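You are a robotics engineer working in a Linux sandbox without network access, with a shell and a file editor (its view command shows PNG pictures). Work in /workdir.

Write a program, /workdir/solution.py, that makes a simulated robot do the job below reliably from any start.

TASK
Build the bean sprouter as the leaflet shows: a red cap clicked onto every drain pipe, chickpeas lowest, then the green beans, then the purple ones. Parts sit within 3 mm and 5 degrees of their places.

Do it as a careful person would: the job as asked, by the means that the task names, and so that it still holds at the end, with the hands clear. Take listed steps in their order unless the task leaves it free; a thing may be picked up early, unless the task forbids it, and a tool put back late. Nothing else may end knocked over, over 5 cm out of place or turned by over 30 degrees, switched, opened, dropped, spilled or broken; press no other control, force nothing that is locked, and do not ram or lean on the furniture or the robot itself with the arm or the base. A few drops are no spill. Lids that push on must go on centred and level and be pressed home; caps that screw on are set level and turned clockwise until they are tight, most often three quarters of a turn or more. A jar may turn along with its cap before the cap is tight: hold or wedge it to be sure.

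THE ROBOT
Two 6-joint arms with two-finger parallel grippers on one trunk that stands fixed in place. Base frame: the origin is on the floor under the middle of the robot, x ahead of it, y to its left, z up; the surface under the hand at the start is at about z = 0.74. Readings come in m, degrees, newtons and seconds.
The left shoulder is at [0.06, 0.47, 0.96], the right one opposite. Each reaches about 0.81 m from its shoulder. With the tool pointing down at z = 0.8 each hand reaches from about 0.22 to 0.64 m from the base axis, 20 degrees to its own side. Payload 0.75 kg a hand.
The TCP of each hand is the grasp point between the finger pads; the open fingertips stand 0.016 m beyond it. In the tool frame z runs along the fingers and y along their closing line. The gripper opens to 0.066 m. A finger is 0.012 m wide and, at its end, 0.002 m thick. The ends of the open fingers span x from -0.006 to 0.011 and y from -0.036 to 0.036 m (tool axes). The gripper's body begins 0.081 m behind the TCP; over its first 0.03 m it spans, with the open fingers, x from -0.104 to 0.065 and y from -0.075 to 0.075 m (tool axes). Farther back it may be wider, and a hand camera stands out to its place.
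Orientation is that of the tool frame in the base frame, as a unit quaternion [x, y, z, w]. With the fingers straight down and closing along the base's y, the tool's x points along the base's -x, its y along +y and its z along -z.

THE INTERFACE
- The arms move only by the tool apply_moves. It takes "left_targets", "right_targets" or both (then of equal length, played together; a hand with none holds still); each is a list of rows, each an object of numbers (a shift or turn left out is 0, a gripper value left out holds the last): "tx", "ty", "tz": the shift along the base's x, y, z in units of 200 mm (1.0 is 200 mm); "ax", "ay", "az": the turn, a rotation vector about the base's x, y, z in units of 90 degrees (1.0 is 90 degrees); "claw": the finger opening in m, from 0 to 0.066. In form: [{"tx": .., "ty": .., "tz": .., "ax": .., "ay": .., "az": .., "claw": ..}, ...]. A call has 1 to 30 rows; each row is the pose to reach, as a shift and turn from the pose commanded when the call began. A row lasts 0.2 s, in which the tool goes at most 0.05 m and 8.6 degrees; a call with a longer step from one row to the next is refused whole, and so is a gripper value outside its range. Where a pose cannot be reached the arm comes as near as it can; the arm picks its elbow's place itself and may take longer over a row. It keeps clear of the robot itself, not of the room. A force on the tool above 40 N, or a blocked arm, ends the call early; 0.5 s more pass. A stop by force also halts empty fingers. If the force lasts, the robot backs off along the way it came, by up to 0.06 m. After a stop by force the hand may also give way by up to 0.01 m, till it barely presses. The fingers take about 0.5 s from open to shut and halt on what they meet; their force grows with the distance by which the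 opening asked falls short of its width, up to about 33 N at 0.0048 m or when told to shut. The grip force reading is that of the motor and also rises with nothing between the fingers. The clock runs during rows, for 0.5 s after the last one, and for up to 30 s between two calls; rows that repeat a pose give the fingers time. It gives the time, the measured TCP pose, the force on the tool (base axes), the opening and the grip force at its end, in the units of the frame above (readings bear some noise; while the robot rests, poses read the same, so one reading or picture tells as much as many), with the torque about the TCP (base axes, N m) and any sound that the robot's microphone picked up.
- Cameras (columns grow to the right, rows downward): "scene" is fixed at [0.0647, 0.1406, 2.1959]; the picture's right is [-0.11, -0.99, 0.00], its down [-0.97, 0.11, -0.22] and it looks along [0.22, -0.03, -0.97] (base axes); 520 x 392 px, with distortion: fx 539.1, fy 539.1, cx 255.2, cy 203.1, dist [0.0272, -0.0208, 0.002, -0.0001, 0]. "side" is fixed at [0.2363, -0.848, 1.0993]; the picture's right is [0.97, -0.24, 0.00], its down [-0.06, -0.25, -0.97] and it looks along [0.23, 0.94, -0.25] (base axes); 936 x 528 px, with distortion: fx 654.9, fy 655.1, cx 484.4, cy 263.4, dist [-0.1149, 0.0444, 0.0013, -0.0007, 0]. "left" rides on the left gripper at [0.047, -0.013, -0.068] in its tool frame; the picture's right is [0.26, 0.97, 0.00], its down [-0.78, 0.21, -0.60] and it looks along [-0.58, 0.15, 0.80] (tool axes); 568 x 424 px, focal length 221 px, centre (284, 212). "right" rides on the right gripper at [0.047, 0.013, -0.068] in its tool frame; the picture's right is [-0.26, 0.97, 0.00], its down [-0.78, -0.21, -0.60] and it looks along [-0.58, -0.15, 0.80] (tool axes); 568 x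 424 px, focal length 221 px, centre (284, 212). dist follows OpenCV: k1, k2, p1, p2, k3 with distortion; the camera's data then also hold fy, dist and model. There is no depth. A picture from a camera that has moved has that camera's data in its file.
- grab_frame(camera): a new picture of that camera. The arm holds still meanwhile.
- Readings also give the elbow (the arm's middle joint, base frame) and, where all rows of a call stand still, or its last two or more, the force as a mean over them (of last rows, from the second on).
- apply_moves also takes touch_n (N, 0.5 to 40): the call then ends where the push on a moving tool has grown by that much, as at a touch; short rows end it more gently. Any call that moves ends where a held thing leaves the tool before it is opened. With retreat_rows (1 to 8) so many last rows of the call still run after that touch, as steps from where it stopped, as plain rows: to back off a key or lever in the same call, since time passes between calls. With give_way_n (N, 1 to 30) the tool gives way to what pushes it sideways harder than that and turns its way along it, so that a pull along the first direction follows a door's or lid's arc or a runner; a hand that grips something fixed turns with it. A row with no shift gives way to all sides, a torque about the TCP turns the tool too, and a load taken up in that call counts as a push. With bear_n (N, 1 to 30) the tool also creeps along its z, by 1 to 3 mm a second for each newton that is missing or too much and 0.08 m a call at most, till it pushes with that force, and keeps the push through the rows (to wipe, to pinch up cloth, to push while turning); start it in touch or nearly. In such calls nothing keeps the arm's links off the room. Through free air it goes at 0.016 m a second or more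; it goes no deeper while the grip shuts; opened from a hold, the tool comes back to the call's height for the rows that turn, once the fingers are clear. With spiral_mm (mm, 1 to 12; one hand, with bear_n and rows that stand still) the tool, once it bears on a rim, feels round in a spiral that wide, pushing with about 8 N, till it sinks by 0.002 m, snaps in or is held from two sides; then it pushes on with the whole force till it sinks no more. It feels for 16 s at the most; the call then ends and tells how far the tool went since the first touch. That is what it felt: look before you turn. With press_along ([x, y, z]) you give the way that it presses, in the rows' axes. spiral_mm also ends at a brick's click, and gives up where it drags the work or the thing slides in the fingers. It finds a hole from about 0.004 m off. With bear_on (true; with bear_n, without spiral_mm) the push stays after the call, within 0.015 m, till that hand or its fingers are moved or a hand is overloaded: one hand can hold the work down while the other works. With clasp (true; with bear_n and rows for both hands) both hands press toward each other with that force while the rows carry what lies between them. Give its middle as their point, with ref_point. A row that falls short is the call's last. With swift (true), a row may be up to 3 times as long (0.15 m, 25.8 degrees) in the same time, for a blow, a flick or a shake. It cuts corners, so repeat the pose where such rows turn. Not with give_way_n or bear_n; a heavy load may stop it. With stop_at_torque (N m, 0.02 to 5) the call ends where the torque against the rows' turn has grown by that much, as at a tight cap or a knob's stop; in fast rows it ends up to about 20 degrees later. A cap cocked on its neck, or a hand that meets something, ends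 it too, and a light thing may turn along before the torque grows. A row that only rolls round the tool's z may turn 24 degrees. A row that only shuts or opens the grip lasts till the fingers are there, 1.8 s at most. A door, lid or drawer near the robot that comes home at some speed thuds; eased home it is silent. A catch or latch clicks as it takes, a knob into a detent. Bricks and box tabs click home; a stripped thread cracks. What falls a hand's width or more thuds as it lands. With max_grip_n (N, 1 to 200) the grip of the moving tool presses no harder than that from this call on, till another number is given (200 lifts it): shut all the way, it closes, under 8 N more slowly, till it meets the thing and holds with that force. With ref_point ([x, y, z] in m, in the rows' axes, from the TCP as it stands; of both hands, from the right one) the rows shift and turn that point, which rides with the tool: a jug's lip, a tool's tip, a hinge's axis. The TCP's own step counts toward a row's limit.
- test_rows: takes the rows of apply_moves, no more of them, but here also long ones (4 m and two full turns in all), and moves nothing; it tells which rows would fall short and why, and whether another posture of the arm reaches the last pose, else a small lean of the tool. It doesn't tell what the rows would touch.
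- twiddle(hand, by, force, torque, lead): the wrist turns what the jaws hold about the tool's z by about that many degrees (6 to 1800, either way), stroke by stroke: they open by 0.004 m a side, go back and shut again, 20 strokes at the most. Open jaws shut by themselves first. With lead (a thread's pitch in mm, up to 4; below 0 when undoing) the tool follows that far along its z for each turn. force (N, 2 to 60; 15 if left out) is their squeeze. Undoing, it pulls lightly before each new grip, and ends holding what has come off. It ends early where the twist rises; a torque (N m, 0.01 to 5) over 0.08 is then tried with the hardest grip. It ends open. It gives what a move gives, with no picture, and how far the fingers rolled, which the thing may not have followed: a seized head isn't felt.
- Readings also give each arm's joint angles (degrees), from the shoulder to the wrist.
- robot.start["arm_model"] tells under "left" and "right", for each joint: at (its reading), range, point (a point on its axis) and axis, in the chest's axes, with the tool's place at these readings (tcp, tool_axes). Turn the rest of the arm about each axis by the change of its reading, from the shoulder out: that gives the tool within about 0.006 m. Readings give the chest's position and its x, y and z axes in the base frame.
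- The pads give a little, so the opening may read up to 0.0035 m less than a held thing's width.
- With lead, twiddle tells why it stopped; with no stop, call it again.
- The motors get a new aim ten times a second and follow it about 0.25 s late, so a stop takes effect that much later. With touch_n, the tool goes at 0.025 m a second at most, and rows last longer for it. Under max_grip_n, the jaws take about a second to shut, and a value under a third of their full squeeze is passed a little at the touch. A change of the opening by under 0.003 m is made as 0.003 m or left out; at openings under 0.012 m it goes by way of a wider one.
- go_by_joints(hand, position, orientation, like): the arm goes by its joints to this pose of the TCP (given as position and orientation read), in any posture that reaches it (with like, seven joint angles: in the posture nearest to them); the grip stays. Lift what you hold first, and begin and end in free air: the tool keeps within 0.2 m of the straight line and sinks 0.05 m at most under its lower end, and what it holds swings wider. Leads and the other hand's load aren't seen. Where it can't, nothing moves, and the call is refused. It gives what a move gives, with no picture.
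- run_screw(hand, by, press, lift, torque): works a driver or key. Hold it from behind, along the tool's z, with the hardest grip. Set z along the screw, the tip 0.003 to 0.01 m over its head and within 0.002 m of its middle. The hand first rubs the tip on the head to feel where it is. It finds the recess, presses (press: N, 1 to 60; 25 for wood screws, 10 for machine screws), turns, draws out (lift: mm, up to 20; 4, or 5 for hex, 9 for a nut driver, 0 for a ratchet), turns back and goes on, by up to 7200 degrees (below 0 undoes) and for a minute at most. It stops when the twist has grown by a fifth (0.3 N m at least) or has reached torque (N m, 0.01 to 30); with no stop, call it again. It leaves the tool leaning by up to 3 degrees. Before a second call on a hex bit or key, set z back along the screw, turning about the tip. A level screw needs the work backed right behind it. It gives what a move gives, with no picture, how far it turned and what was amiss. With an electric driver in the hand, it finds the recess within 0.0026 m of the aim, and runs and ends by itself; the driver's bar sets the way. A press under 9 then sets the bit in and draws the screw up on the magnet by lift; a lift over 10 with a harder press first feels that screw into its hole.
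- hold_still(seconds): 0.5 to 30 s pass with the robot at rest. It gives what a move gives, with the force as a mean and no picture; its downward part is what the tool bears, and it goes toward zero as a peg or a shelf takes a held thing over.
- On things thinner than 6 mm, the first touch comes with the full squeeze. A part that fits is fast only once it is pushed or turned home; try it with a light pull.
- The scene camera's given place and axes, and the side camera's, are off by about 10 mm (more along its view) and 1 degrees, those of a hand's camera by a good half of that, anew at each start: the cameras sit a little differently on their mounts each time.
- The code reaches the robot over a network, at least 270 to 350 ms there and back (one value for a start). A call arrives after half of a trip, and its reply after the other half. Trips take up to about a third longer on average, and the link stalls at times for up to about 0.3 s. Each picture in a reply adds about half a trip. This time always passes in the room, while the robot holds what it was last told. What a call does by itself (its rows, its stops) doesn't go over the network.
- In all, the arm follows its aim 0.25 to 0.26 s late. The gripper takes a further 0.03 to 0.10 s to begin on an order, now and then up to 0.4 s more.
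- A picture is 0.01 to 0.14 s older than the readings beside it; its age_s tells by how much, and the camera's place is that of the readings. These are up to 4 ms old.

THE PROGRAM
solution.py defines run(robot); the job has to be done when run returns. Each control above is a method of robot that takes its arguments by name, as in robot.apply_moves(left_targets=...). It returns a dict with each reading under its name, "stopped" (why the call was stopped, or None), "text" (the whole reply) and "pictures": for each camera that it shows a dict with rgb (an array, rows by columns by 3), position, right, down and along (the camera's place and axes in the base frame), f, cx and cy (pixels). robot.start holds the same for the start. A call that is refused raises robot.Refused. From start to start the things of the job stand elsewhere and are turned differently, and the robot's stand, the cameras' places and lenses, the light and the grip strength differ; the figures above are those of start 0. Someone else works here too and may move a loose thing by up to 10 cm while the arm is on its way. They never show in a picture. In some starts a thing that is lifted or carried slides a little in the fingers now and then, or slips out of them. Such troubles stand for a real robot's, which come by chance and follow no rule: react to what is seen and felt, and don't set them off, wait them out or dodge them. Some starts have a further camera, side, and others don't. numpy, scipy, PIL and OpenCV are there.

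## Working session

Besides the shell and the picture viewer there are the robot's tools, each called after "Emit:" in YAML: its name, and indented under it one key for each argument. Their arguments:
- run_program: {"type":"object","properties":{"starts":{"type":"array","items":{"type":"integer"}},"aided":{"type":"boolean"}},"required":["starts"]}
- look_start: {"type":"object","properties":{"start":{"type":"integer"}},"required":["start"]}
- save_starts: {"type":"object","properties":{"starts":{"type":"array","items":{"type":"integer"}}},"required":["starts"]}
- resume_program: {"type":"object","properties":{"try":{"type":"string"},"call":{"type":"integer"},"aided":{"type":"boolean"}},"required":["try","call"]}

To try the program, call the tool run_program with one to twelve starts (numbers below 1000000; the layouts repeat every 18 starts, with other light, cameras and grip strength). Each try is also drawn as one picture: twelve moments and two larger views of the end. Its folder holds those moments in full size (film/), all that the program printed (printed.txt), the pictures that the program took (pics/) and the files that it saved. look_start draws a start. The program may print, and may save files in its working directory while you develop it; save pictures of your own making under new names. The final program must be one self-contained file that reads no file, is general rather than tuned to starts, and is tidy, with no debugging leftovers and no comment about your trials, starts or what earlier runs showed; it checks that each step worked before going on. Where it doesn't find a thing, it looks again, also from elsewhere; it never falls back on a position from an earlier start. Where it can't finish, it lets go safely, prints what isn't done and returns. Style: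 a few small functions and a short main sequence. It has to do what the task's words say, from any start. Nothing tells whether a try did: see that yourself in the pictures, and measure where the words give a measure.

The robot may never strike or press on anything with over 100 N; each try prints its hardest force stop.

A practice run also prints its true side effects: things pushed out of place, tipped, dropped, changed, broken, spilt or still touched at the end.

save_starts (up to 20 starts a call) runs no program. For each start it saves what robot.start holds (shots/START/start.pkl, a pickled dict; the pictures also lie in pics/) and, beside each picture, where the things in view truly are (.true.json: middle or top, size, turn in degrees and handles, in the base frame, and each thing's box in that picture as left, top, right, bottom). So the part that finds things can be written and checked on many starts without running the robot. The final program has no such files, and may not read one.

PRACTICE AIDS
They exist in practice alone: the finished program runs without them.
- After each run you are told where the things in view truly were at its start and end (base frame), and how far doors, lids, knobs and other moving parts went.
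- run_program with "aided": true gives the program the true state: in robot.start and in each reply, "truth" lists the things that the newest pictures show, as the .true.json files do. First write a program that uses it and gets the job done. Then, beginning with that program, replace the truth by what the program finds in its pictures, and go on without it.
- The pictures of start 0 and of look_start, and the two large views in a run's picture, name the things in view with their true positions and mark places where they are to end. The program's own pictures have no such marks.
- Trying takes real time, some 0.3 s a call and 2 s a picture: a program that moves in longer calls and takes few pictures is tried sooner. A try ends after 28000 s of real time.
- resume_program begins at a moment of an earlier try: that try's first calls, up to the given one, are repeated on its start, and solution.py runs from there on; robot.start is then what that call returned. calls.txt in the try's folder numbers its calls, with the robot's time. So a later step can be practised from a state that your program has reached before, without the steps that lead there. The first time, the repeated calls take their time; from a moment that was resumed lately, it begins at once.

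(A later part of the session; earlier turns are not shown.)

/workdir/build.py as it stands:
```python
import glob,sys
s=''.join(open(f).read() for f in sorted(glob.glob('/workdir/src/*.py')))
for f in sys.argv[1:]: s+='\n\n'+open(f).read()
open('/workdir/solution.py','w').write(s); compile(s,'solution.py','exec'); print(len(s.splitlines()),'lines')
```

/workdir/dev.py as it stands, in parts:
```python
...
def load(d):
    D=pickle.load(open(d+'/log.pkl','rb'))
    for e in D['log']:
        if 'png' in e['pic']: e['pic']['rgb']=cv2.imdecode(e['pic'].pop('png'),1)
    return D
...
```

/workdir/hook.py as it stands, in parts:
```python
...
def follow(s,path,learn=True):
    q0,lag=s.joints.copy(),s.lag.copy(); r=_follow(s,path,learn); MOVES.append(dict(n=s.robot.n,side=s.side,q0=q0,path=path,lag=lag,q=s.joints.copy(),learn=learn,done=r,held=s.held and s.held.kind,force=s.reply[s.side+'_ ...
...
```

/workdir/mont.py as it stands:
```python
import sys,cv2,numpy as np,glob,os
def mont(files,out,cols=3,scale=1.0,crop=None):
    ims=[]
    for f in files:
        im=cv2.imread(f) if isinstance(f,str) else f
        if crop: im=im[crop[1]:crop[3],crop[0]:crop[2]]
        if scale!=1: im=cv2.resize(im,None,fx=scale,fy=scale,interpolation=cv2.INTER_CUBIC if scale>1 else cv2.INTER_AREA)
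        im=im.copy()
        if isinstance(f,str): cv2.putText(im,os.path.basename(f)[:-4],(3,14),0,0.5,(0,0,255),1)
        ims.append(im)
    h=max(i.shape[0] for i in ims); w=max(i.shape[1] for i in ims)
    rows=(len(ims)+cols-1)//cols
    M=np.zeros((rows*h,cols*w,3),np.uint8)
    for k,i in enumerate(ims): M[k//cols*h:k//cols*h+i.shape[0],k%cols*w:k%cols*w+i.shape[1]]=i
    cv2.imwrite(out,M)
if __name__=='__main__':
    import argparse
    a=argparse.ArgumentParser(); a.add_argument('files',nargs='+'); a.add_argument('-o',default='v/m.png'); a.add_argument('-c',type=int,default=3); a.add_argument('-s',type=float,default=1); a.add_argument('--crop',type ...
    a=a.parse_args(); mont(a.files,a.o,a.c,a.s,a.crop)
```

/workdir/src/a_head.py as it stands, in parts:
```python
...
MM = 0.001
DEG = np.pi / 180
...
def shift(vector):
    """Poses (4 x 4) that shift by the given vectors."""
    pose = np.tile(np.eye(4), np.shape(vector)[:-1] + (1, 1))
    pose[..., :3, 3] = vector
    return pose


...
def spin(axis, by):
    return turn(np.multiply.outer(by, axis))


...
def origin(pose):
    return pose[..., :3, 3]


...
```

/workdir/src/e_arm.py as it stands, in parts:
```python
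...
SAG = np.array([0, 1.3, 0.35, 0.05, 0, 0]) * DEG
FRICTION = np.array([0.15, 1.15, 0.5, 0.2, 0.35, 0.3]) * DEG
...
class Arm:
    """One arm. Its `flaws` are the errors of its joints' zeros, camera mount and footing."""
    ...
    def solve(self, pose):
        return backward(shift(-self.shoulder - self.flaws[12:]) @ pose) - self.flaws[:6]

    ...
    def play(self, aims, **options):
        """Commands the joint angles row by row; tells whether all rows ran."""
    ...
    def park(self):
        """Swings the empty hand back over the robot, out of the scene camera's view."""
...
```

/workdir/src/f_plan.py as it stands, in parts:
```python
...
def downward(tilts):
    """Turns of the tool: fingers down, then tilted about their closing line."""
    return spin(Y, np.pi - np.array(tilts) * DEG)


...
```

Emit:
run_program:
  starts: [0]
  aided: true

```text
start 0: the program ran to its end; ended at 237 s after 130 calls; force stops 0; side effects: none; picture: runs/010_start0/film.png
truly, at the start (base frame, m): sprouter base middle [0.481, 0.062, 0.762], turned -106.0 degrees; sprouter tier middle [0.608, 0.437, 0.774], turned -146.0 degrees; chickpea sieve middle [0.557, -0.108, 0.766], turned -90.0 degrees; sprouter tier middle [0.543, 0.249, 0.774], turned -99.0 degrees; mung bean sieve middle [0.599, -0.272, 0.766], turned -14.0 degrees; sprouter tier middle [0.422, 0.414, 0.774], turned -99.0 degrees; adzuki bean sieve middle [0.412, -0.108, 0.766], turned -90.0 degrees; water tank middle [0.399, 0.271, 0.774], turned -99.0 degrees; sprouter lid middle [0.431, -0.287, 0.77], turned -4.0 degrees; siphon cap middle [0.311, 0.32, 0.761], turned -179.0 degrees; siphon cap middle [0.299, 0.262, 0.761], turned -117.0 degrees; siphon cap middle [0.337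, -0.159, 0.761], turned -139.0 degrees; siphon cap middle [0.258, -0.159, 0.749], turned 179.0 degrees; dark bamboo board middle [0.457, -0.18, 0.75], turned -90.0 degrees; light bamboo board middle [0.455, 0.335, 0.75], turned -99.0 degrees
truly, at the end (base frame, m): sprouter base middle [0.344, 0.064, 0.762], turned -114.0 degrees; sprouter tier middle [0.608, 0.437, 0.774], turned -146.0 degrees; chickpea sieve middle [0.557, -0.108, 0.766], turned -90.0 degrees; sprouter tier middle [0.543, 0.249, 0.774], turned -99.0 degrees; mung bean sieve middle [0.599, -0.272, 0.766], turned -14.0 degrees; sprouter tier middle [0.345, 0.063, 0.801], turned -147.0 degrees; adzuki bean sieve middle [0.412, -0.108, 0.766], turned -90.0 degrees; water tank middle [0.399, 0.271, 0.774], turned -99.0 degrees; sprouter lid middle [0.431, -0.287, 0.77], turned -4.0 degrees; siphon cap middle [0.311, 0.316, 0.761], turned -86.0 degrees; siphon cap middle [0.345, 0.063, 0.796], turned -42.0 degrees; siphon cap middle [0.337, -0.159, 0.761], turned -139.0 degrees; siphon cap middle [0.258, -0.159, 0.749], turned 179.0 degrees; dark bamboo board middle [0.457, -0.18, 0.75], turned -90.0 degrees; light bamboo board middle [0.455, 0.335, 0.75], turned -99.0 degrees; sprouter leaflet middle [0.774, 0.079, 0.873], turned -90.0 degrees
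 0.6, -2.9] None 0.0014
   3 56 res [-0.69  0.8  -1.01] [0.24 0.01 0.15] foot z 779.0 F [0.5, 0.3, -1.5] None 0.0014
   0 57 res [-0.34  0.19  0.22] [0.19 0.1  0.16] foot z 777.2 F [-0.7, 1.2, -0.1] None 0.0014
   -2 58 res [ 0.77 -0.29  2.15] [-0.26 -0.05  0.33] foot z 777.5 F [-2.0, 2.8, 1.2] None 0.0014
locate tier [340.64  60.49 779.55] [ 1.62 -0.61 57.27] q 0.56 d [-0.98  0.54  2.09]
tier-base [-0.72 -0.32 40.41]
locate cap [308.29 266.71 760.68] [-26.34 -50.88   0.07] q 0.85 d [ 3.84 -5.98 -0.32]
locate cap [307.87 267.09 760.68] [-26.85 -50.62   0.15] q 0.98 d [-0.42  0.38  0.  ]
plan 1.3469213970704197
19.999999999999996
   at grasp [ 0.06  1.   -2.89] [-0.23 -0.17 -0.45]
   width 0.0168 33.4 [-0.04  1.18 -3.02]
   width 0.0168
   held cap [0.82 0.95 0.38] [ 0.23  0.85 -0.61] q 0.76
    86 res [0.86 1.03 1.19] [-0.03  0.17  0.08] foot z 755.8 F [-0.1, 0.6, -1.1] None 0.0168
lean 9.92436207448208
locate cap [420.58 413.85 752.18] [ 0.03  0.31 57.29] q 0.80 d [-0.76  0.83 -3.59]
plan 0.4019576177730883 0.30729611340407204
   at grasp [ 0.57  2.44 -3.59] [-0.54  0.04 -0.1 ]
   width 0.0168 32.7 [ 0.56  2.34 -3.49]
   width 0.0168
   held cap [ 0.64  2.46 -0.78] [-2.21  0.7   0.05] q 0.70
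   held cap [-0.01  0.04 -0.14] [ 0.19 -0.36 -0.01] q 0.76
side look [0.75 1.3  0.3 ] [ 0.75 -0.09 57.29] 0.72
   held cap [ 0.12 -0.05 -0.05] [-0.43  0.19  0.02] q 0.79
hover [ 0.98  1.01 18.32] [-0.35 -0.02 57.29]
   15 116 res [-0.4  -0.26 -2.05] [ 0.27 -0.26 -0.19] foot z 796.5 F [0.7, -0.5, -0.1] None 0.0168
   12 117 res [-0.36 -0.18  0.38] [ 0.16 -0.15 -0.3 ] foot z 796.0 F [-2.2, 2.6, -1.3] None 0.0168
   9 118 res [-0.38 -0.02 -0.17] [0.08 0.08 0.07] foot z 792.4 F [1.5, 0.0, -1.1] None 0.0168
   6 119 res [-0.45  0.1  -0.39] [ 0.19  0.05 -0.25] foot z 789.2 F [-0.6, 1.0, -1.1] None 0.0168
   3 120 res [-0.    0.12  0.8 ] [ 0.09 -0.05  0.12] foot z 787.4 F [-1.8, 2.5, 0.1] None 0.0168
   0 121 res [-0.33  0.03 -0.69] [0.11 0.05 0.15] foot z 782.9 F [-0.5, 0.6, -0.1] None 0.0168
   -3 122 res [ 0.06 -1.63  3.2 ] [-0.03 -0.16  0.04] foot z 783.8 F [-1.5, 4.0, -0.8] None 0.0168
   -6 123 res [ 0.44 -2.33  4.14] [-0.26 -0.15 -0.05] foot z 781.7 F [-2.5, 2.9, 6.8] None 0.0168
   -9 124 res [ 1.09 -3.17  6.92] [-0.52 -0.48 -0.14] foot z 781.5 F [-0.7, 2.6, 12.2] None 0.0168
   held cap [-0.18 -0.01  0.39] [-1.25  0.4   0.08] q 0.75
locate tier [340.9   58.62 777.41] [ 0.72 -1.02 57.28] q 0.55 d [ 0.26 -1.87 -2.13]
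cap [ 1.76 -0.19  3.71]
calls 130 pics 20 real 410
```

```bash
cd /workdir; cat $(ls -d runs/*start0 | tail -1)/printed.txt
```

```text
locate base [478.53  56.89 739.4 ] [-0.19  0.03 57.3 ] q 0.69 d [-2.47 -5.11 -0.6 ]
plan 0.2094807198478677 0.1939681812812908
   at grasp [ 0.16 -0.28  0.12] [0.01 0.03 0.45]
   width 0.008 33.0 [-0.3  -0.68  0.42]
   width 0.008
   held base [ 3.3   1.45 -0.11] [-0.75  0.42  0.01] q 0.63
   held base [-0.19 -0.25  0.09] [ 0.27  0.28 -0.  ] q 0.64
hover [ 0.41 -2.12  8.27] [ 0.25  0.07 57.3 ]
    26 res [ 1.49 -0.66  1.65] [-0.16 -0.37  0.04] foot z 741.9 F [-1.4, 0.7, -5.5] None 0.008
locate base [341.36  60.81 739.13] [-1.11 -0.59 57.28] q 0.73 d [-0.12 -0.61 -2.72]
locate tier [423.06 408.5  753.23] [-0.1   0.29 57.29] q 0.66 d [ 1.06 -5.5   1.23]
plan 0.2704486389507317 0.3081869545792159
   at grasp [-0.35  0.64 -1.48] [-0.37 -0.33 -0.5 ]
   width 0.0014 33.4 [-1.07  0.21 -1.65]
   width 0.0014
   held tier [ 2.52 -0.06 -0.3 ] [-0.23 -0.14  0.  ] q 0.56
   held tier [ 0.09 -0.06  0.15] [-0.08  0.05  0.  ] q 0.61
side look [ 0.18 -0.15 -0.03] [-0.76 -0.83 57.28] 0.56
   held tier [-0.05  0.02 -0.03] [-0.01  0.    0.  ] q 0.62
hover [-0.17 -0.93  9.97] [-0.05  0.13 57.3 ]
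   6 55 res [ 0.    1.86 -0.73] [ 0.48  0.05 -0.05] foot z 782.2 F [0.3, 0.6, -2.9] None 0.0014
   3 56 res [-0.69  0.8  -1.01] [0.24 0.01 0.15] foot z 779.0 F [0.5, 0.3, -1.5] None 0.0014
   0 57 res [-0.34  0.19  0.22] [0.19 0.1  0.16] foot z 777.2 F [-0.7, 1.2, -0.1] None 0.0014
   -2 58 res [ 0.77 -0.29  2.15] [-0.26 -0.05  0.33] foot z 777.5 F [-2.0, 2.8, 1.2] None 0.0014
locate tier [340.64  60.49 779.55] [ 1.62 -0.61 57.27] q 0.56 d [-0.98  0.54  2.09]
tier-base [-0.72 -0.32 40.41]
locate cap [308.29 266.71 760.68] [-26.34 -50.88   0.07] q 0.85 d [ 3.84 -5.98 -0.32]
locate cap [307.87 267.09 760.68] [-26.85 -50.62   0.15] q 0.98 d [-0.42  0.38  0.  ]
plan 1.3469213970704197
19.999999999999996
   at grasp [ 0.06  1.   -2.89] [-0.23 -0.17 -0.45]
   width 0.0168 33.4 [-0.04  1.18 -3.02]
   width 0.0168
   held cap [0.82 0.95 0.38] [ 0.23  0.85 -0.61] q 0.76
    86 res [0.86 1.03 1.19] [-0.03  0.17  0.08] foot z 755.8 F [-0.1, 0.6, -1.1] None 0.0168
lean 9.92436207448208
locate cap [420.58 413.85 752.18] [ 0.03  0.31 57.29] q 0.80 d [-0.76  0.83 -3.59]
plan 0.4019576177730883 0.30729611340407204
   at grasp [ 0.57  2.44 -3.59] [-0.54  0.04 -0.1 ]
   width 0.0168 32.7 [ 0.56  2.34 -3.49]
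   width 0.0168
   held cap [ 0.64  2.46 -0.78] [-2.21  0.7   0.05] q 0.70
   held cap [-0.01  0.04 -0.14] [ 0.19 -0.36 -0.01] q 0.76
side look [0.75 1.3  0.3 ] [ 0.75 -0.09 57.29] 0.72
   held cap [ 0.12 -0.05 -0.05] [-0.43  0.19  0.02] q 0.79
hover [ 0.98  1.01 18.32] [-0.35 -0.02 57.29]
   15 116 res [-0.4  -0.26 -2.05] [ 0.27 -0.26 -0.19] foot z 796.5 F [0.7, -0.5, -0.1] None 0.0168
   12 117 res [-0.36 -0.18  0.38] [ 0.16 -0.15 -0.3 ] foot z 796.0 F [-2.2, 2.6, -1.3] None 0.0168
   9 118 res [-0.38 -0.02 -0.17] [0.08 0.08 0.07] foot z 792.4 F [1.5, 0.0, -1.1] None 0.0168
   6 119 res [-0.45  0.1  -0.39] [ 0.19  0.05 -0.25] foot z 789.2 F [-0.6, 1.0, -1.1] None 0.0168
   3 120 res [-0.    0.12  0.8 ] [ 0.09 -0.05  0.12] foot z 787.4 F [-1.8, 2.5, 0.1] None 0.0168
   0 121 res [-0.33  0.03 -0.69] [0.11 0.05 0.15] foot z 782.9 F [-0.5, 0.6, -0.1] None 0.0168
   -3 122 res [ 0.06 -1.63  3.2 ] [-0.03 -0.16  0.04] foot z 783.8 F [-1.5, 4.0, -0.8] None 0.0168
   -6 123 res [ 0.44 -2.33  4.14] [-0.26 -0.15 -0.05] foot z 781.7 F [-2.5, 2.9, 6.8] None 0.0168
   -9 124 res [ 1.09 -3.17  6.92] [-0.52 -0.48 -0.14] foot z 781.5 F [-0.7, 2.6, 12.2] None 0.0168
   held cap [-0.18 -0.01  0.39] [-1.25  0.4   0.08] q 0.75
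locate tier [340.9   58.62 777.41] [ 0.72 -1.02 57.28] q 0.55 d [ 0.26 -1.87 -2.13]
cap [ 1.76 -0.19  3.71]
calls 130 pics 20 real 410
```

```bash
cd /workdir
cat > t6.py <<'EOF'
from dev import *
D=load(sys.argv[1]); ims=[]
for e in D['log'][int(sys.argv[2]):int(sys.argv[3])]:
    im=e['pic']['rgb'][:,:,::-1].copy()
    if e['cam']=='side': im=im[100:524,200:768].copy()
    cv2.putText(im,'%d %s'%(e['n'],e['tag']),(3,16),0,.6,(0,0,255),2); ims.append(im)
mont(ims,'v/m.png',4,float(sys.argv[4]) if len(sys.argv)>4 else .75)
EOF
python3 t6.py runs/010_start0 1 21 .72; python3 -c "
from dev import *
D=load('runs/010_start0')
for e in D['log']:
    print(e['n'],[(t['name'][-4:],t['centre'],t['tilt'],t.get('foot_top_z')) for t in e['truth'] if abs(t['centre'][1]-.063)<.02])
" | tail -12
```

```text
54 [('base', [0.343, 0.065, 0.762], 0, [0.74, 0.785]), ('tier', [0.342, 0.063, 0.811], 0, [0.788, 0.833])]
62 [('base', [0.343, 0.065, 0.762], 0, [0.74, 0.785]), ('tier', [0.344, 0.064, 0.801], 0, [0.779, 0.823]), ('flet', [0.774, 0.079, 0.873], 0, [0.74, 1.005])]
64 [('base', [0.343, 0.065, 0.762], 0, [0.74, 0.785]), ('tier', [0.344, 0.064, 0.801], 0, [0.779, 0.823])]
66 [('base', [0.343, 0.065, 0.762], 0, [0.74, 0.785]), ('tier', [0.344, 0.064, 0.801], 0, [0.779, 0.823])]
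82 [('base', [0.343, 0.065, 0.762], 0, [0.74, 0.785]), ('tier', [0.344, 0.064, 0.801], 0, [0.779, 0.823])]
90 [('base', [0.343, 0.065, 0.762], 0, [0.74, 0.785]), ('tier', [0.344, 0.064, 0.801], 0, [0.779, 0.823])]
105 [('base', [0.343, 0.065, 0.762], 0, [0.74, 0.785]), ('tier', [0.344, 0.064, 0.801], 0, [0.779, 0.823])]
107 [('base', [0.343, 0.065, 0.762], 0, [0.74, 0.785]), ('tier', [0.344, 0.064, 0.801], 0, [0.779, 0.823]), ('flet', [0.774, 0.079, 0.873], 0, [0.74, 1.005])]
115 [('base', [0.343, 0.065, 0.762], 0, [0.74, 0.785]), ('tier', [0.344, 0.064, 0.801], 0, [0.779, 0.823]), (' cap', [0.345, 0.067, 0.816], 2, [0.803, 0.828]), ('flet', [0.774, 0.079, 0.873], 0, [0.74, 1.005])]
125 [('base', [0.344, 0.064, 0.762], 0, [0.74, 0.785]), ('tier', [0.345, 0.063, 0.801], 0, [0.779, 0.823]), (' cap', [0.345, 0.063, 0.796], 2, [0.784, 0.808]), ('flet', [0.774, 0.079, 0.873], 0, [0.74, 1.005])]
129 [('base', [0.344, 0.064, 0.762], 0, [0.74, 0.785]), ('tier', [0.345, 0.063, 0.801], 0, [0.779, 0.823]), (' cap', [0.345, 0.063, 0.796], 0, [0.784, 0.808]), ('flet', [0.774, 0.079, 0.873], 0, [0.74, 1.005])]
130 [('base', [0.344, 0.064, 0.762], 0, [0.74, 0.785]), ('tier', [0.345, 0.063, 0.801], 0, [0.779, 0.823]), (' cap', [0.345, 0.063, 0.796], 0, [0.784, 0.808]), ('flet', [0.774, 0.079, 0.873], 0, [0.74, 1.005])]
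```

View /workdir/v/m.png

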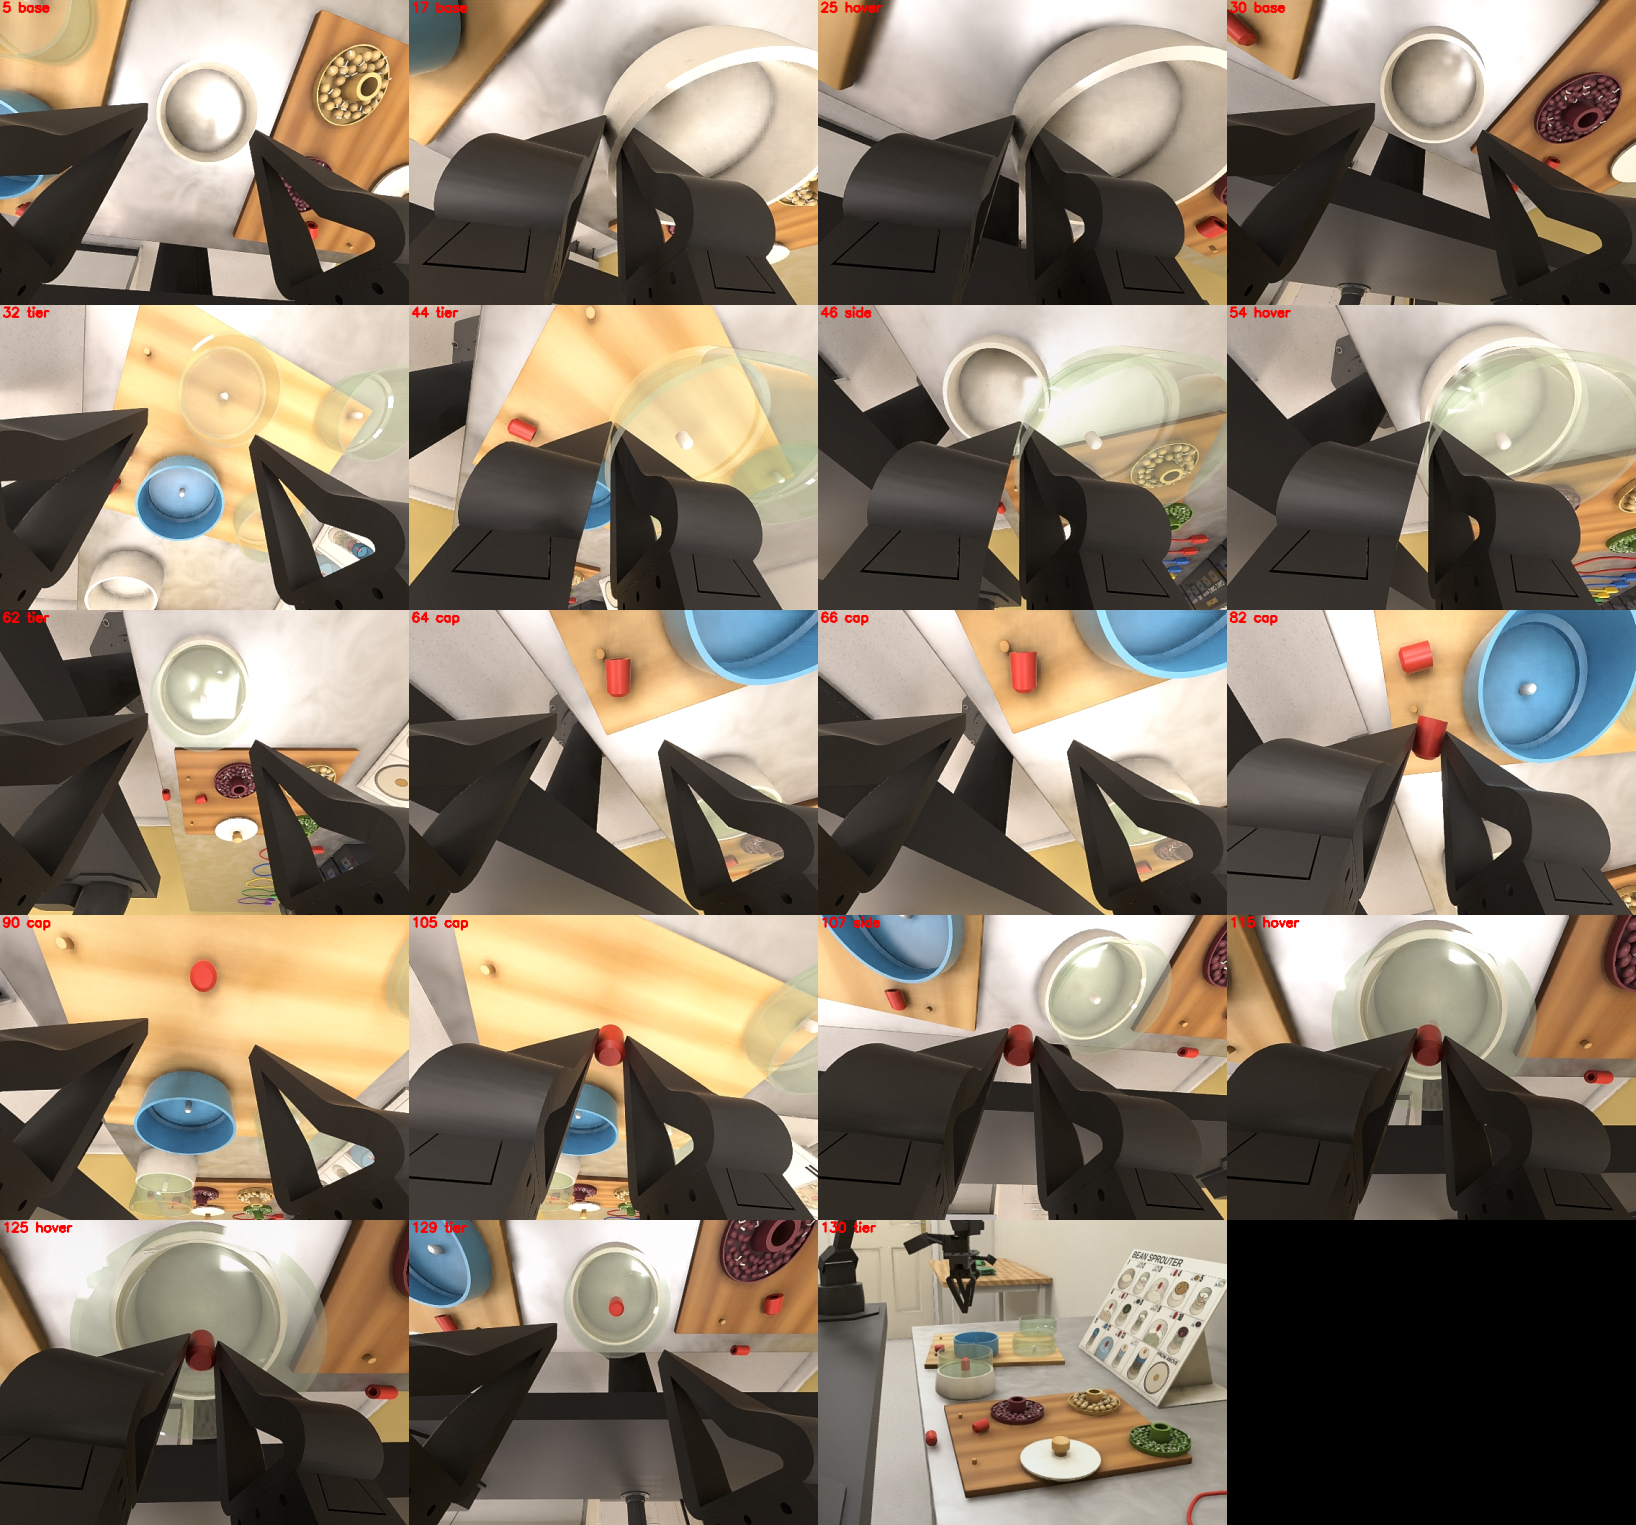

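```bash
cd /workdir; cat > t7.py <<'EOF'
from dev import *
D=load(sys.argv[1])
for m in D['moves']:
    if int(sys.argv[2])<=m['n']<=int(sys.argv[3]): print(m['n'],len(m['path']),'want',(m['path'][-1]-m['q0'])/DEG,'got',(m['q']-m['q0'])/DEG,'lag',m['lag']/DEG)
EOF
python3 t7.py runs/010_start0 63 124
```

```text
63 1 want [  8.98 -18.1   52.79  -0.24 -35.22  39.17] got [  8.99 -18.95  53.01  -0.16 -35.64  39.07] lag [-0.04  1.74 -0.14  0.17  0.33 -0.05]
65 1 want [-0.25  1.85 -1.75 -0.08  0.95 -0.13] got [-0.38  2.22 -2.12 -0.42  1.58  0.07] lag [-0.03  0.89  0.08  0.25 -0.09 -0.16]
67 1 want [ -6.57   3.42  -3.62  22.87  10.64 -39.17] got [ -6.29   3.34  -3.18  22.84  10.15 -38.75] lag [-0.16  1.27 -0.28 -0.09  0.53  0.05]
68 2 want [-0.28  3.86  0.16  1.4  -3.53 -2.62] got [-0.25  4.12  0.37  1.36 -3.69 -2.8 ] lag [ 0.12  1.19  0.15 -0.13  0.04  0.47]
69 1 want [-0.03 -0.26 -0.2   0.04  0.15  0.18] got [-0.03 -0.77 -0.64  0.28  0.42 -0.17] lag [ 0.16  1.45  0.36 -0.16 -0.11  0.29]
70 1 want [-0.01  0.51  0.44 -0.24 -0.27  0.34] got [ 0.01  0.74  0.88 -0.29 -0.59  0.62] lag [ 0.16  0.94 -0.08  0.08  0.16 -0.05]
71 1 want [-0.01 -0.23 -0.44  0.05  0.32 -0.27] got [-0.15 -0.45 -1.02  0.13  0.57 -0.67] lag [ 0.16  1.18  0.35  0.03 -0.16  0.22]
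72 1 want [ 0.13  0.21  0.58 -0.08 -0.26  0.39] got [ 0.09  0.69  1.21 -0.39 -0.6   0.87] lag [ 0.16  0.96 -0.23  0.11  0.1  -0.18]
73 1 want [ 0.05 -0.48 -0.63  0.3   0.34 -0.48] got [ 0.21 -1.13 -0.78  0.51  0.41 -0.7 ] lag [ 0.12  1.44  0.41 -0.19 -0.24  0.3 ]
74 3 want [-0.16  4.67  0.34  1.39 -3.89 -2.15] got [-0.4   5.03  0.58  1.56 -4.07 -2.32] lag [ 0.28  0.79  0.26  0.02 -0.17  0.08]
75 1 want [ 0.24 -0.36 -0.25 -0.18  0.18  0.17] got [ 0.34 -0.66 -0.53 -0.1   0.32  0.01] lag [ 0.03  1.15  0.5   0.19 -0.36 -0.09]
76 1 want [-0.1   0.3   0.28 -0.07 -0.13  0.17] got [-0.05  0.68  0.43 -0.37 -0.21  0.69] lag [ 0.13  0.85  0.22  0.27 -0.23 -0.26]
77 1 want [-0.05 -0.38 -0.14  0.3   0.07 -0.52] got [-0.19 -0.77 -0.58  0.41  0.22 -1.18] lag [ 0.18  1.23  0.36 -0.03 -0.3   0.27]
78 1 want [ 0.14  0.38  0.44 -0.11 -0.15  0.65] got [ 0.06  0.68  0.8  -0.09 -0.17  1.03] lag [ 0.03  0.85 -0.07  0.08 -0.15 -0.38]
79 1 want [ 0.09 -0.3  -0.36 -0.03  0.02 -0.38] got [ 0.04 -0.75 -0.44 -0.2   0.22 -0.59] lag [-0.05  1.15  0.29  0.11 -0.18 -0.01]
81 5 want [ 0.   -7.72 -0.89 -2.92  7.88  4.54] got [ 0.3  -7.39 -1.14 -3.14  7.89  5.09] lag [-0.09  0.71  0.21  0.11 -0.18 -0.22]
84 5 want [ 69.11  21.36 -17.73 -70.08  29.63  97.54] got [ 69.12  21.74 -17.63 -69.94  29.44  97.14] lag [-0.09  1.05 -0.04 -0.11 -0.17  0.34]
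85 4 want [-0.01  5.89 -1.51 -0.65 -3.05  4.05] got [ 0.14  5.89 -1.57 -0.37 -3.07  4.4 ] lag [-0.09  1.43  0.05  0.04 -0.35 -0.06]
86 2 want [-0.15  1.25 -0.34 -0.4  -0.55  0.29] got [-0.04  1.22 -0.61 -0.29 -0.23 -0.06] lag [-0.09  1.42 -0.    0.32 -0.37  0.29]
88 5 want [ 0.   -7.49  1.78  0.6   3.81 -4.29] got [ 0.03 -7.92  2.43  0.45  3.89 -4.58] lag [-0.09  1.42 -0.    0.32 -0.37  0.29]
89 5 want [-30.14 -20.03  12.29  48.01 -36.68 -55.63] got [-30.13 -19.59  11.92  48.07 -36.52 -55.85] lag [-0.09  0.99  0.65  0.18 -0.28  0.  ]
91 1 want [ 5.19 -1.42  1.36 -0.48 -0.19 -3.38] got [ 5.22 -1.87  1.24 -0.87 -0.24 -3.15] lag [-0.09  1.42  0.28  0.18 -0.12  0.  ]
92 3 want [-0.03  3.86  0.99  0.36 -4.24 -0.18] got [-0.02  4.18  1.07  0.71 -3.57 -0.57] lag [-0.06  0.98  0.16 -0.22 -0.16  0.23]
93 1 want [-0.01 -0.31 -0.08 -0.34 -0.67  0.39] got [ 0.02 -0.73 -0.46 -0.49 -0.91  0.88] lag [-0.06  1.29  0.24  0.12  0.51 -0.16]
94 1 want [-0.03  0.42  0.38  0.15  0.23 -0.49] got [-0.01  0.73  0.82  0.12  0.19 -0.54] lag [-0.06  0.87 -0.14 -0.03  0.28  0.33]
95 1 want [-0.03 -0.31 -0.44  0.03  0.05  0.05] got [ 0.08 -0.27 -0.68  0.06 -0.27  0.05] lag [-0.03  1.18  0.3  -0.06  0.23  0.28]
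96 1 want [-0.11 -0.04  0.24 -0.03  0.32 -0.  ] got [-0.01 -0.19  0.57 -0.11  0.27 -0.26] lag [-0.03  1.22  0.06 -0.03 -0.09  0.28]
97 3 want [-0.1   3.83  0.14  0.04 -4.1   0.31] got [-0.19  4.16  0.21  0.31 -4.21  0.03] lag [ 0.06  1.06  0.39 -0.11 -0.13  0.28]
98 1 want [ 0.09 -0.33 -0.07 -0.28  0.11  0.28] got [ 0.13 -0.74 -0.25 -0.34  0.39  0.67] lag [-0.03  1.39  0.39 -0.11 -0.25  0.  ]
99 1 want [-0.04  0.41  0.18  0.06 -0.27 -0.4 ] got [-0.21  0.67  0.57  0.21 -0.56 -0.82] lag [ 0.02  0.99  0.21 -0.17  0.02  0.4 ]
100 1 want [ 0.16 -0.27 -0.39 -0.15  0.29  0.42] got [ 0.43 -0.8  -0.47 -0.29  0.34  0.85] lag [-0.15  1.25  0.6  -0.02 -0.26 -0.02]
101 1 want [-0.26  0.54  0.08  0.14 -0.05 -0.43] got [-0.52  1.03  0.35  0.26 -0.28 -0.67] lag [ 0.12  0.71  0.52 -0.16 -0.21  0.41]
102 1 want [ 0.25 -0.49 -0.27 -0.12  0.23  0.24] got [ 0.33 -0.96 -0.44 -0.01  0.33  0.12] lag [-0.14  1.2   0.79 -0.04 -0.44  0.16]
104 5 want [ 0.   -7.01 -1.45  0.05  8.46 -0.07] got [ 0.   -6.88 -2.04 -0.14  8.8  -0.06] lag [-0.07  0.73  0.62  0.07 -0.33  0.04]
106 1 want [-39.16   2.36 -22.92  -1.95  22.19  55.43] got [-39.17   2.79 -22.65  -2.17  22.25  55.26] lag [-0.07  0.85  0.03  0.07  0.01  0.04]
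108 1 want [ -6.7   15.72 -15.74   0.6   -0.77  -2.5 ] got [ -6.54  15.62 -15.23   0.68  -1.29  -2.43] lag [-0.08  1.28  0.3  -0.15  0.08 -0.13]
109 3 want [-0.16  2.67  1.29 -0.15 -3.84  0.1 ] got [-0.42  2.85  0.95 -0.15 -3.32  0.21] lag [ 0.08  1.17  0.81 -0.07 -0.44 -0.05]
110 1 want [ 0.26 -0.18  0.34  0.   -0.52 -0.11] got [ 0.59 -0.11  0.38  0.05 -0.93 -0.26] lag [-0.17  1.35  0.47 -0.07  0.08  0.06]
111 1 want [-0.34 -0.07 -0.05 -0.05  0.41  0.15] got [-0.41 -0.13 -0.15 -0.11  0.51  0.46] lag [ 0.17  1.42  0.52 -0.07 -0.34 -0.09]
112 1 want [ 0.07  0.06  0.1   0.06 -0.1  -0.31] got [-0.02 -0.02  0.68  0.33 -0.14 -0.52] lag [ 0.1   1.37  0.42 -0.13 -0.24  0.22]
113 1 want [ 0.09  0.08 -0.58 -0.27  0.05  0.2 ] got [ 0.    0.09 -0.93 -0.42  0.25  0.32] lag [ 0.01  1.29  1.    0.14 -0.28  0.02]
114 1 want [ 0.08 -0.01  0.35  0.15 -0.2  -0.12] got [ 0.29  0.01  0.48 -0.   -0.33 -0.08] lag [-0.07  1.3   0.65 -0.01 -0.08  0.14]
116 2 want [-0.21  0.34  0.06  0.14 -0.42 -0.02] got [-0.41  0.57  0.07  0.55 -0.6  -0.2 ] lag [ 0.13  1.3   0.77 -0.15 -0.2   0.18]
117 1 want [ 0.2   0.05  0.12 -0.41 -0.23  0.2 ] got [ 0.07  0.03  0.06 -0.17 -0.11  0.26] lag [ 0.13  1.3   0.77 -0.15 -0.2   0.18]
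118 2 want [ 0.13  0.29  0.18 -0.25 -0.52 -0.04] got [ 0.1   0.34  0.12 -0.27 -0.4  -0.13] lag [ 0.13  1.3   0.77 -0.15 -0.2   0.18]
119 1 want [ 0.03  0.23  0.17  0.01 -0.51  0.11] got [-0.04  0.33  0.07  0.1  -0.32  0.25] lag [ 0.13  1.3   0.77 -0.15 -0.2   0.18]
120 1 want [ 0.06  0.19  0.21 -0.09 -0.59 -0.12] got [ 0.04  0.12  0.17  0.01 -0.44 -0.32] lag [ 0.13  1.3   0.77 -0.15 -0.2   0.18]
121 2 want [ 0.03  0.36  0.14 -0.11 -0.54  0.22] got [-0.01  0.46  0.11 -0.09 -0.49  0.01] lag [ 0.13  1.3   0.77 -0.15 -0.2   0.18]
122 1 want [ 0.04  0.19  0.14 -0.03 -0.44  0.22] got [-0.11  0.05 -0.29  0.1   0.01 -0.04] lag [ 0.13  1.3   0.77 -0.15 -0.2   0.18]
123 3 want [ 0.15  0.44  0.52 -0.14 -0.84  0.28] got [ 0.04  0.23  0.01 -0.16 -0.42  0.23] lag [ 0.13  1.3   0.77 -0.15 -0.2   0.18]
124 3 want [ 0.1   0.51  0.59  0.01 -0.8   0.07] got [-0.04 -0.04  0.12  0.12 -0.48  0.  ] lag [ 0.13  1.3   0.77 -0.15 -0.2   0.18]
```

```bash
cd /workdir; head -8 runs/006_start0/printed.txt | cut -c1-200; cat > x3.py <<'EOF'
@devrun
def run(robot):
    L=Arm(robot,'left'); L.park(); out=[]
    for c,yaw in (([.34,.06,.9],-55),([.35,.35,.85],-20)):
        g=shift(c)@spin(Z,yaw*DEG)@downward(0); L.follow(L.solve(np.array([shift(.08*Z)@g,g]))); q0=L.solve(g)-SAG
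        sg=np.array([1,1,1,1,-1,1])
        for name,prof in (('step',[1,1,1,0]),('ramp',[.3,.6,.8,.9,1,1,1,.5,0]),('long',[1]*10+[0])):
            for k in range(8):
                s=(-1)**k; L.play(q0+np.outer(prof,s*sg*(FRICTION+.15*DEG))); r=L.reply
                print(name,s,(L.joints-q0)/DEG,(origin(L.pose)-c)/MM,r['left_joint angles'])
    print(r['text'])
EOF
python3 build.py hook.py x3.py
```

```text
l 1 [-0.12 -0.08  0.62 -0.21 -0.22 -0.18] [-0.2   0.06  0.73 -0.28 -0.24 -0.33] creep [ 0.05  0.13 -0.23  0.    0.09  0.04]
l -1 [ 0.14  1.94 -0.28  0.14  0.18 -0.07] [ 0.27  1.98 -0.36  0.38  0.4   0.13] creep [-0.03 -0.05  0.05  0.   -0.02 -0.03]
l 1 [-0.19  0.4   0.57 -0.07 -0.3  -0.07] [-0.08  0.08  1.11 -0.07 -0.52 -0.12] creep [ 0.   -0.04  0.06  0.05 -0.13 -0.01]
l -1 [ 0.05  2.9  -0.36  0.27  0.55 -0.05] [ 0.13  2.54  0.34 -0.   -0.05  0.11] creep [-0.02 -0.05  0.03  0.    0.02 -0.02]
r 1 [-0.2   0.19  0.63 -0.03 -0.2  -0.49] [-0.35 -0.23  0.99  0.09 -0.16 -0.82] creep [ 0.    0.02 -0.14 -0.04  0.    0.03]
r -1 [-0.03  1.98 -0.32  0.23  0.34 -0.15] [ 0.18  1.85 -0.33  0.09  0.53  0.51] creep [-0.02 -0.08  0.12 -0.01 -0.05 -0.03]
r 1 [-0.1   0.08  1.01 -0.22 -0.23 -0.21] [-0.    0.61  0.51 -0.16 -0.17  0.02] creep [ 0.02  0.07 -0.15  0.    0.08  0.02]
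r -1 [ 0.18  2.45  0.6   0.09 -0.51  0.29] [ 0.06  3.04 -0.73  0.28  0.65  0.09] creep [-0.03 -0.16  0.21 -0.05 -0.16 -0.01]
881 lines
```

Emit:
run_program:
  starts: [0]
  aided: true

```text
start 0: the program ran to its end; ended at 124 s after 51 calls; force stops 1, the hardest at 46 N; side effects: none; picture: runs/011_start0/film.png
truly, at the start (base frame, m): sprouter base middle [0.481, 0.062, 0.762], turned -106.0 degrees; sprouter tier middle [0.608, 0.437, 0.774], turned -146.0 degrees; chickpea sieve middle [0.557, -0.108, 0.766], turned -90.0 degrees; sprouter tier middle [0.543, 0.249, 0.774], turned -99.0 degrees; mung bean sieve middle [0.599, -0.272, 0.766], turned -14.0 degrees; sprouter tier middle [0.422, 0.414, 0.774], turned -99.0 degrees; adzuki bean sieve middle [0.412, -0.108, 0.766], turned -90.0 degrees; water tank middle [0.399, 0.271, 0.774], turned -99.0 degrees; sprouter lid middle [0.431, -0.287, 0.77], turned -4.0 degrees; siphon cap middle [0.311, 0.32, 0.761], turned -179.0 degrees; siphon cap middle [0.299, 0.262, 0.761], turned -117.0 degrees; siphon cap middle [0.337, -0.159, 0.761], turned -139.0 degrees; siphon cap middle [0.258, -0.159, 0.749], turned 179.0 degrees; dark bamboo board middle [0.457, -0.18, 0.75], turned -90.0 degrees; light bamboo board middle [0.455, 0.335, 0.75], turned -99.0 degrees
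truly, at the end (base frame, m): sprouter base middle [0.481, 0.062, 0.762], turned -106.0 degrees; sprouter tier middle [0.608, 0.437, 0.774], turned -146.0 degrees; chickpea sieve middle [0.557, -0.108, 0.766], turned -90.0 degrees; sprouter tier middle [0.543, 0.249, 0.774], turned -99.0 degrees; mung bean sieve middle [0.599, -0.272, 0.766], turned -14.0 degrees; sprouter tier middle [0.422, 0.414, 0.774], turned -99.0 degrees; adzuki bean sieve middle [0.412, -0.108, 0.766], turned -90.0 degrees; water tank middle [0.399, 0.271, 0.774], turned -99.0 degrees; sprouter lid middle [0.431, -0.287, 0.77], turned -4.0 degrees; siphon cap middle [0.311, 0.32, 0.761], turned -179.0 degrees; siphon cap middle [0.299, 0.262, 0.761], turned -117.0 degrees; siphon cap middle [0.337, -0.159, 0.761], turned -139.0 degrees; siphon cap middle [0.258, -0.159, 0.749], turned 179.0 degrees; light bamboo board middle [0.455, 0.335, 0.75], turned -99.0 degrees; dark bamboo board middle [0.457, -0.18, 0.75], turned -90.0 degrees
.4, 2.7]
ramp 1 [-1.   -2.04  1.28  0.07  0.3   0.08] [-3.5 -4.4 14.5] [23.5, 3.0, 0.0, 126.9, 0.1, 48.1, 2.2]
ramp -1 [-1.27 -2.64  0.31  0.1   0.81 -0.1 ] [ 1.2 -8.  21.8] [23.8, 2.3, 0.0, 126.0, 0.0, 48.5, 2.5]
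ramp 1 [-1.08 -2.12  1.44  0.15  0.48  0.05] [-5.  -4.  14.3] [23.6, 2.9, 0.0, 127.1, -0.2, 48.2, 2.5]
ramp -1 [-1.44 -2.8   0.47  0.08  0.92 -0.36] [-0.3 -8.4 22. ] [23.9, 2.1, 0.0, 126.2, -0.1, 48.6, 2.8]
ramp 1 [-1.17 -1.88  1.31  0.15  0.35  0.33] [-4.4 -4.8 13.5] [23.6, 3.0, 0.0, 127.1, -0.1, 48.0, 2.1]
ramp -1 [-1.29 -2.48  0.22  0.18  0.99 -0.28] [ 1.  -7.8 21.3] [23.7, 2.5, 0.0, 125.9, 0.0, 48.8, 2.5]
ramp 1 [-1.37 -1.99  1.19  0.01  0.57 -0.14] [-4.7 -6.2 14.6] [23.8, 3.0, 0.0, 126.8, 0.0, 48.3, 2.6]
ramp -1 [-1.41 -2.59  0.12  0.04  1.17 -0.42] [ 0.8 -8.8 22.3] [23.9, 2.4, 0.0, 125.8, 0.0, 48.9, 2.8]
long 1 [-1.3  -2.07  1.27  0.34  0.5  -0.04] [-4.4 -5.  14.7] [23.8, 2.9, 0.0, 126.9, -0.3, 48.2, 2.5]
long -1 [-1.45 -2.9   0.39 -0.23  1.05  0.07] [-0.4 -9.3 22.9] [24.0, 2.1, 0.0, 126.1, 0.2, 48.8, 2.5]
long 1 [-1.23 -2.3   1.23  0.23  0.64 -0.14] [-4.2 -5.  16.1] [23.6, 2.7, 0.0, 126.9, -0.1, 48.4, 2.4]
long -1 [-1.5  -2.93  0.65 -0.    0.62 -0.26] [-0.5 -8.9 22. ] [24.0, 2.1, 0.0, 126.3, 0.1, 48.3, 2.7]
long 1 [-0.98 -1.67  1.03  0.14  0.42  0.52] [-2.8 -4.4 13.5] [23.4, 3.3, 0.0, 126.7, -0.1, 48.2, 1.8]
long -1 [-1.02 -2.89  0.8  -0.16  0.29  0.34] [ 0.5 -6.9 21.2] [23.5, 2.1, 0.0, 126.4, 0.2, 48.0, 2.1]
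long 1 [-0.96 -1.71  1.04 -0.    0.43  0.17] [-2.9 -4.6 13.7] [23.4, 3.3, 0.0, 126.8, 0.1, 48.1, 2.2]
long -1 [-0.95 -2.65  0.41 -0.08  0.7   0.33] [ 1.5 -6.7 21.5] [23.4, 2.3, 0.0, 126.1, 0.1, 48.4, 2.1]
t: 124.2
left_position: [0.3515, 0.3433, 0.8715]
left_orientation: [0.184, 0.983, -0.007, 0.027]
left_force: [0.7, -0.5, 0.2]
left_moment: [-0.01, 0.02, 0.01]
left_gripper_width: 0.0661
left_gripper_force: 0.1
left_joint angles: [23.4, 2.3, 0.0, 126.1, 0.1, 48.4, 2.1]
left_elbow: [0.1261, 0.4419, 1.2571]
right_position: [0.3804, -0.125, 0.9949]
right_orientation: [0.08, 0.996, -0.042, -0.003]
right_force: [0.1, 0.2, 0.4]
right_moment: [-0.03, -0.01, 0.04]
right_gripper_width: 0.0661
right_gripper_force: 0.0
right_joint angles: [48.3, 26.0, 0.0, 65.8, -2.6, 92.3, 57.4]
right_elbow: [0.1829, -0.3321, 1.203]
left joints allow a turn about the tool's z of: [170.0, -170.0]
chest position: [0.0001, -0.0002, 0.9602]
chest axes: [[1.0, 0.0, 0.0], [0.0, 1.0, 0.0], [0.0, 0.0, 1.0]]
stops so far: 1, the hardest at 46 N
calls 51 pics 0 real 143
```

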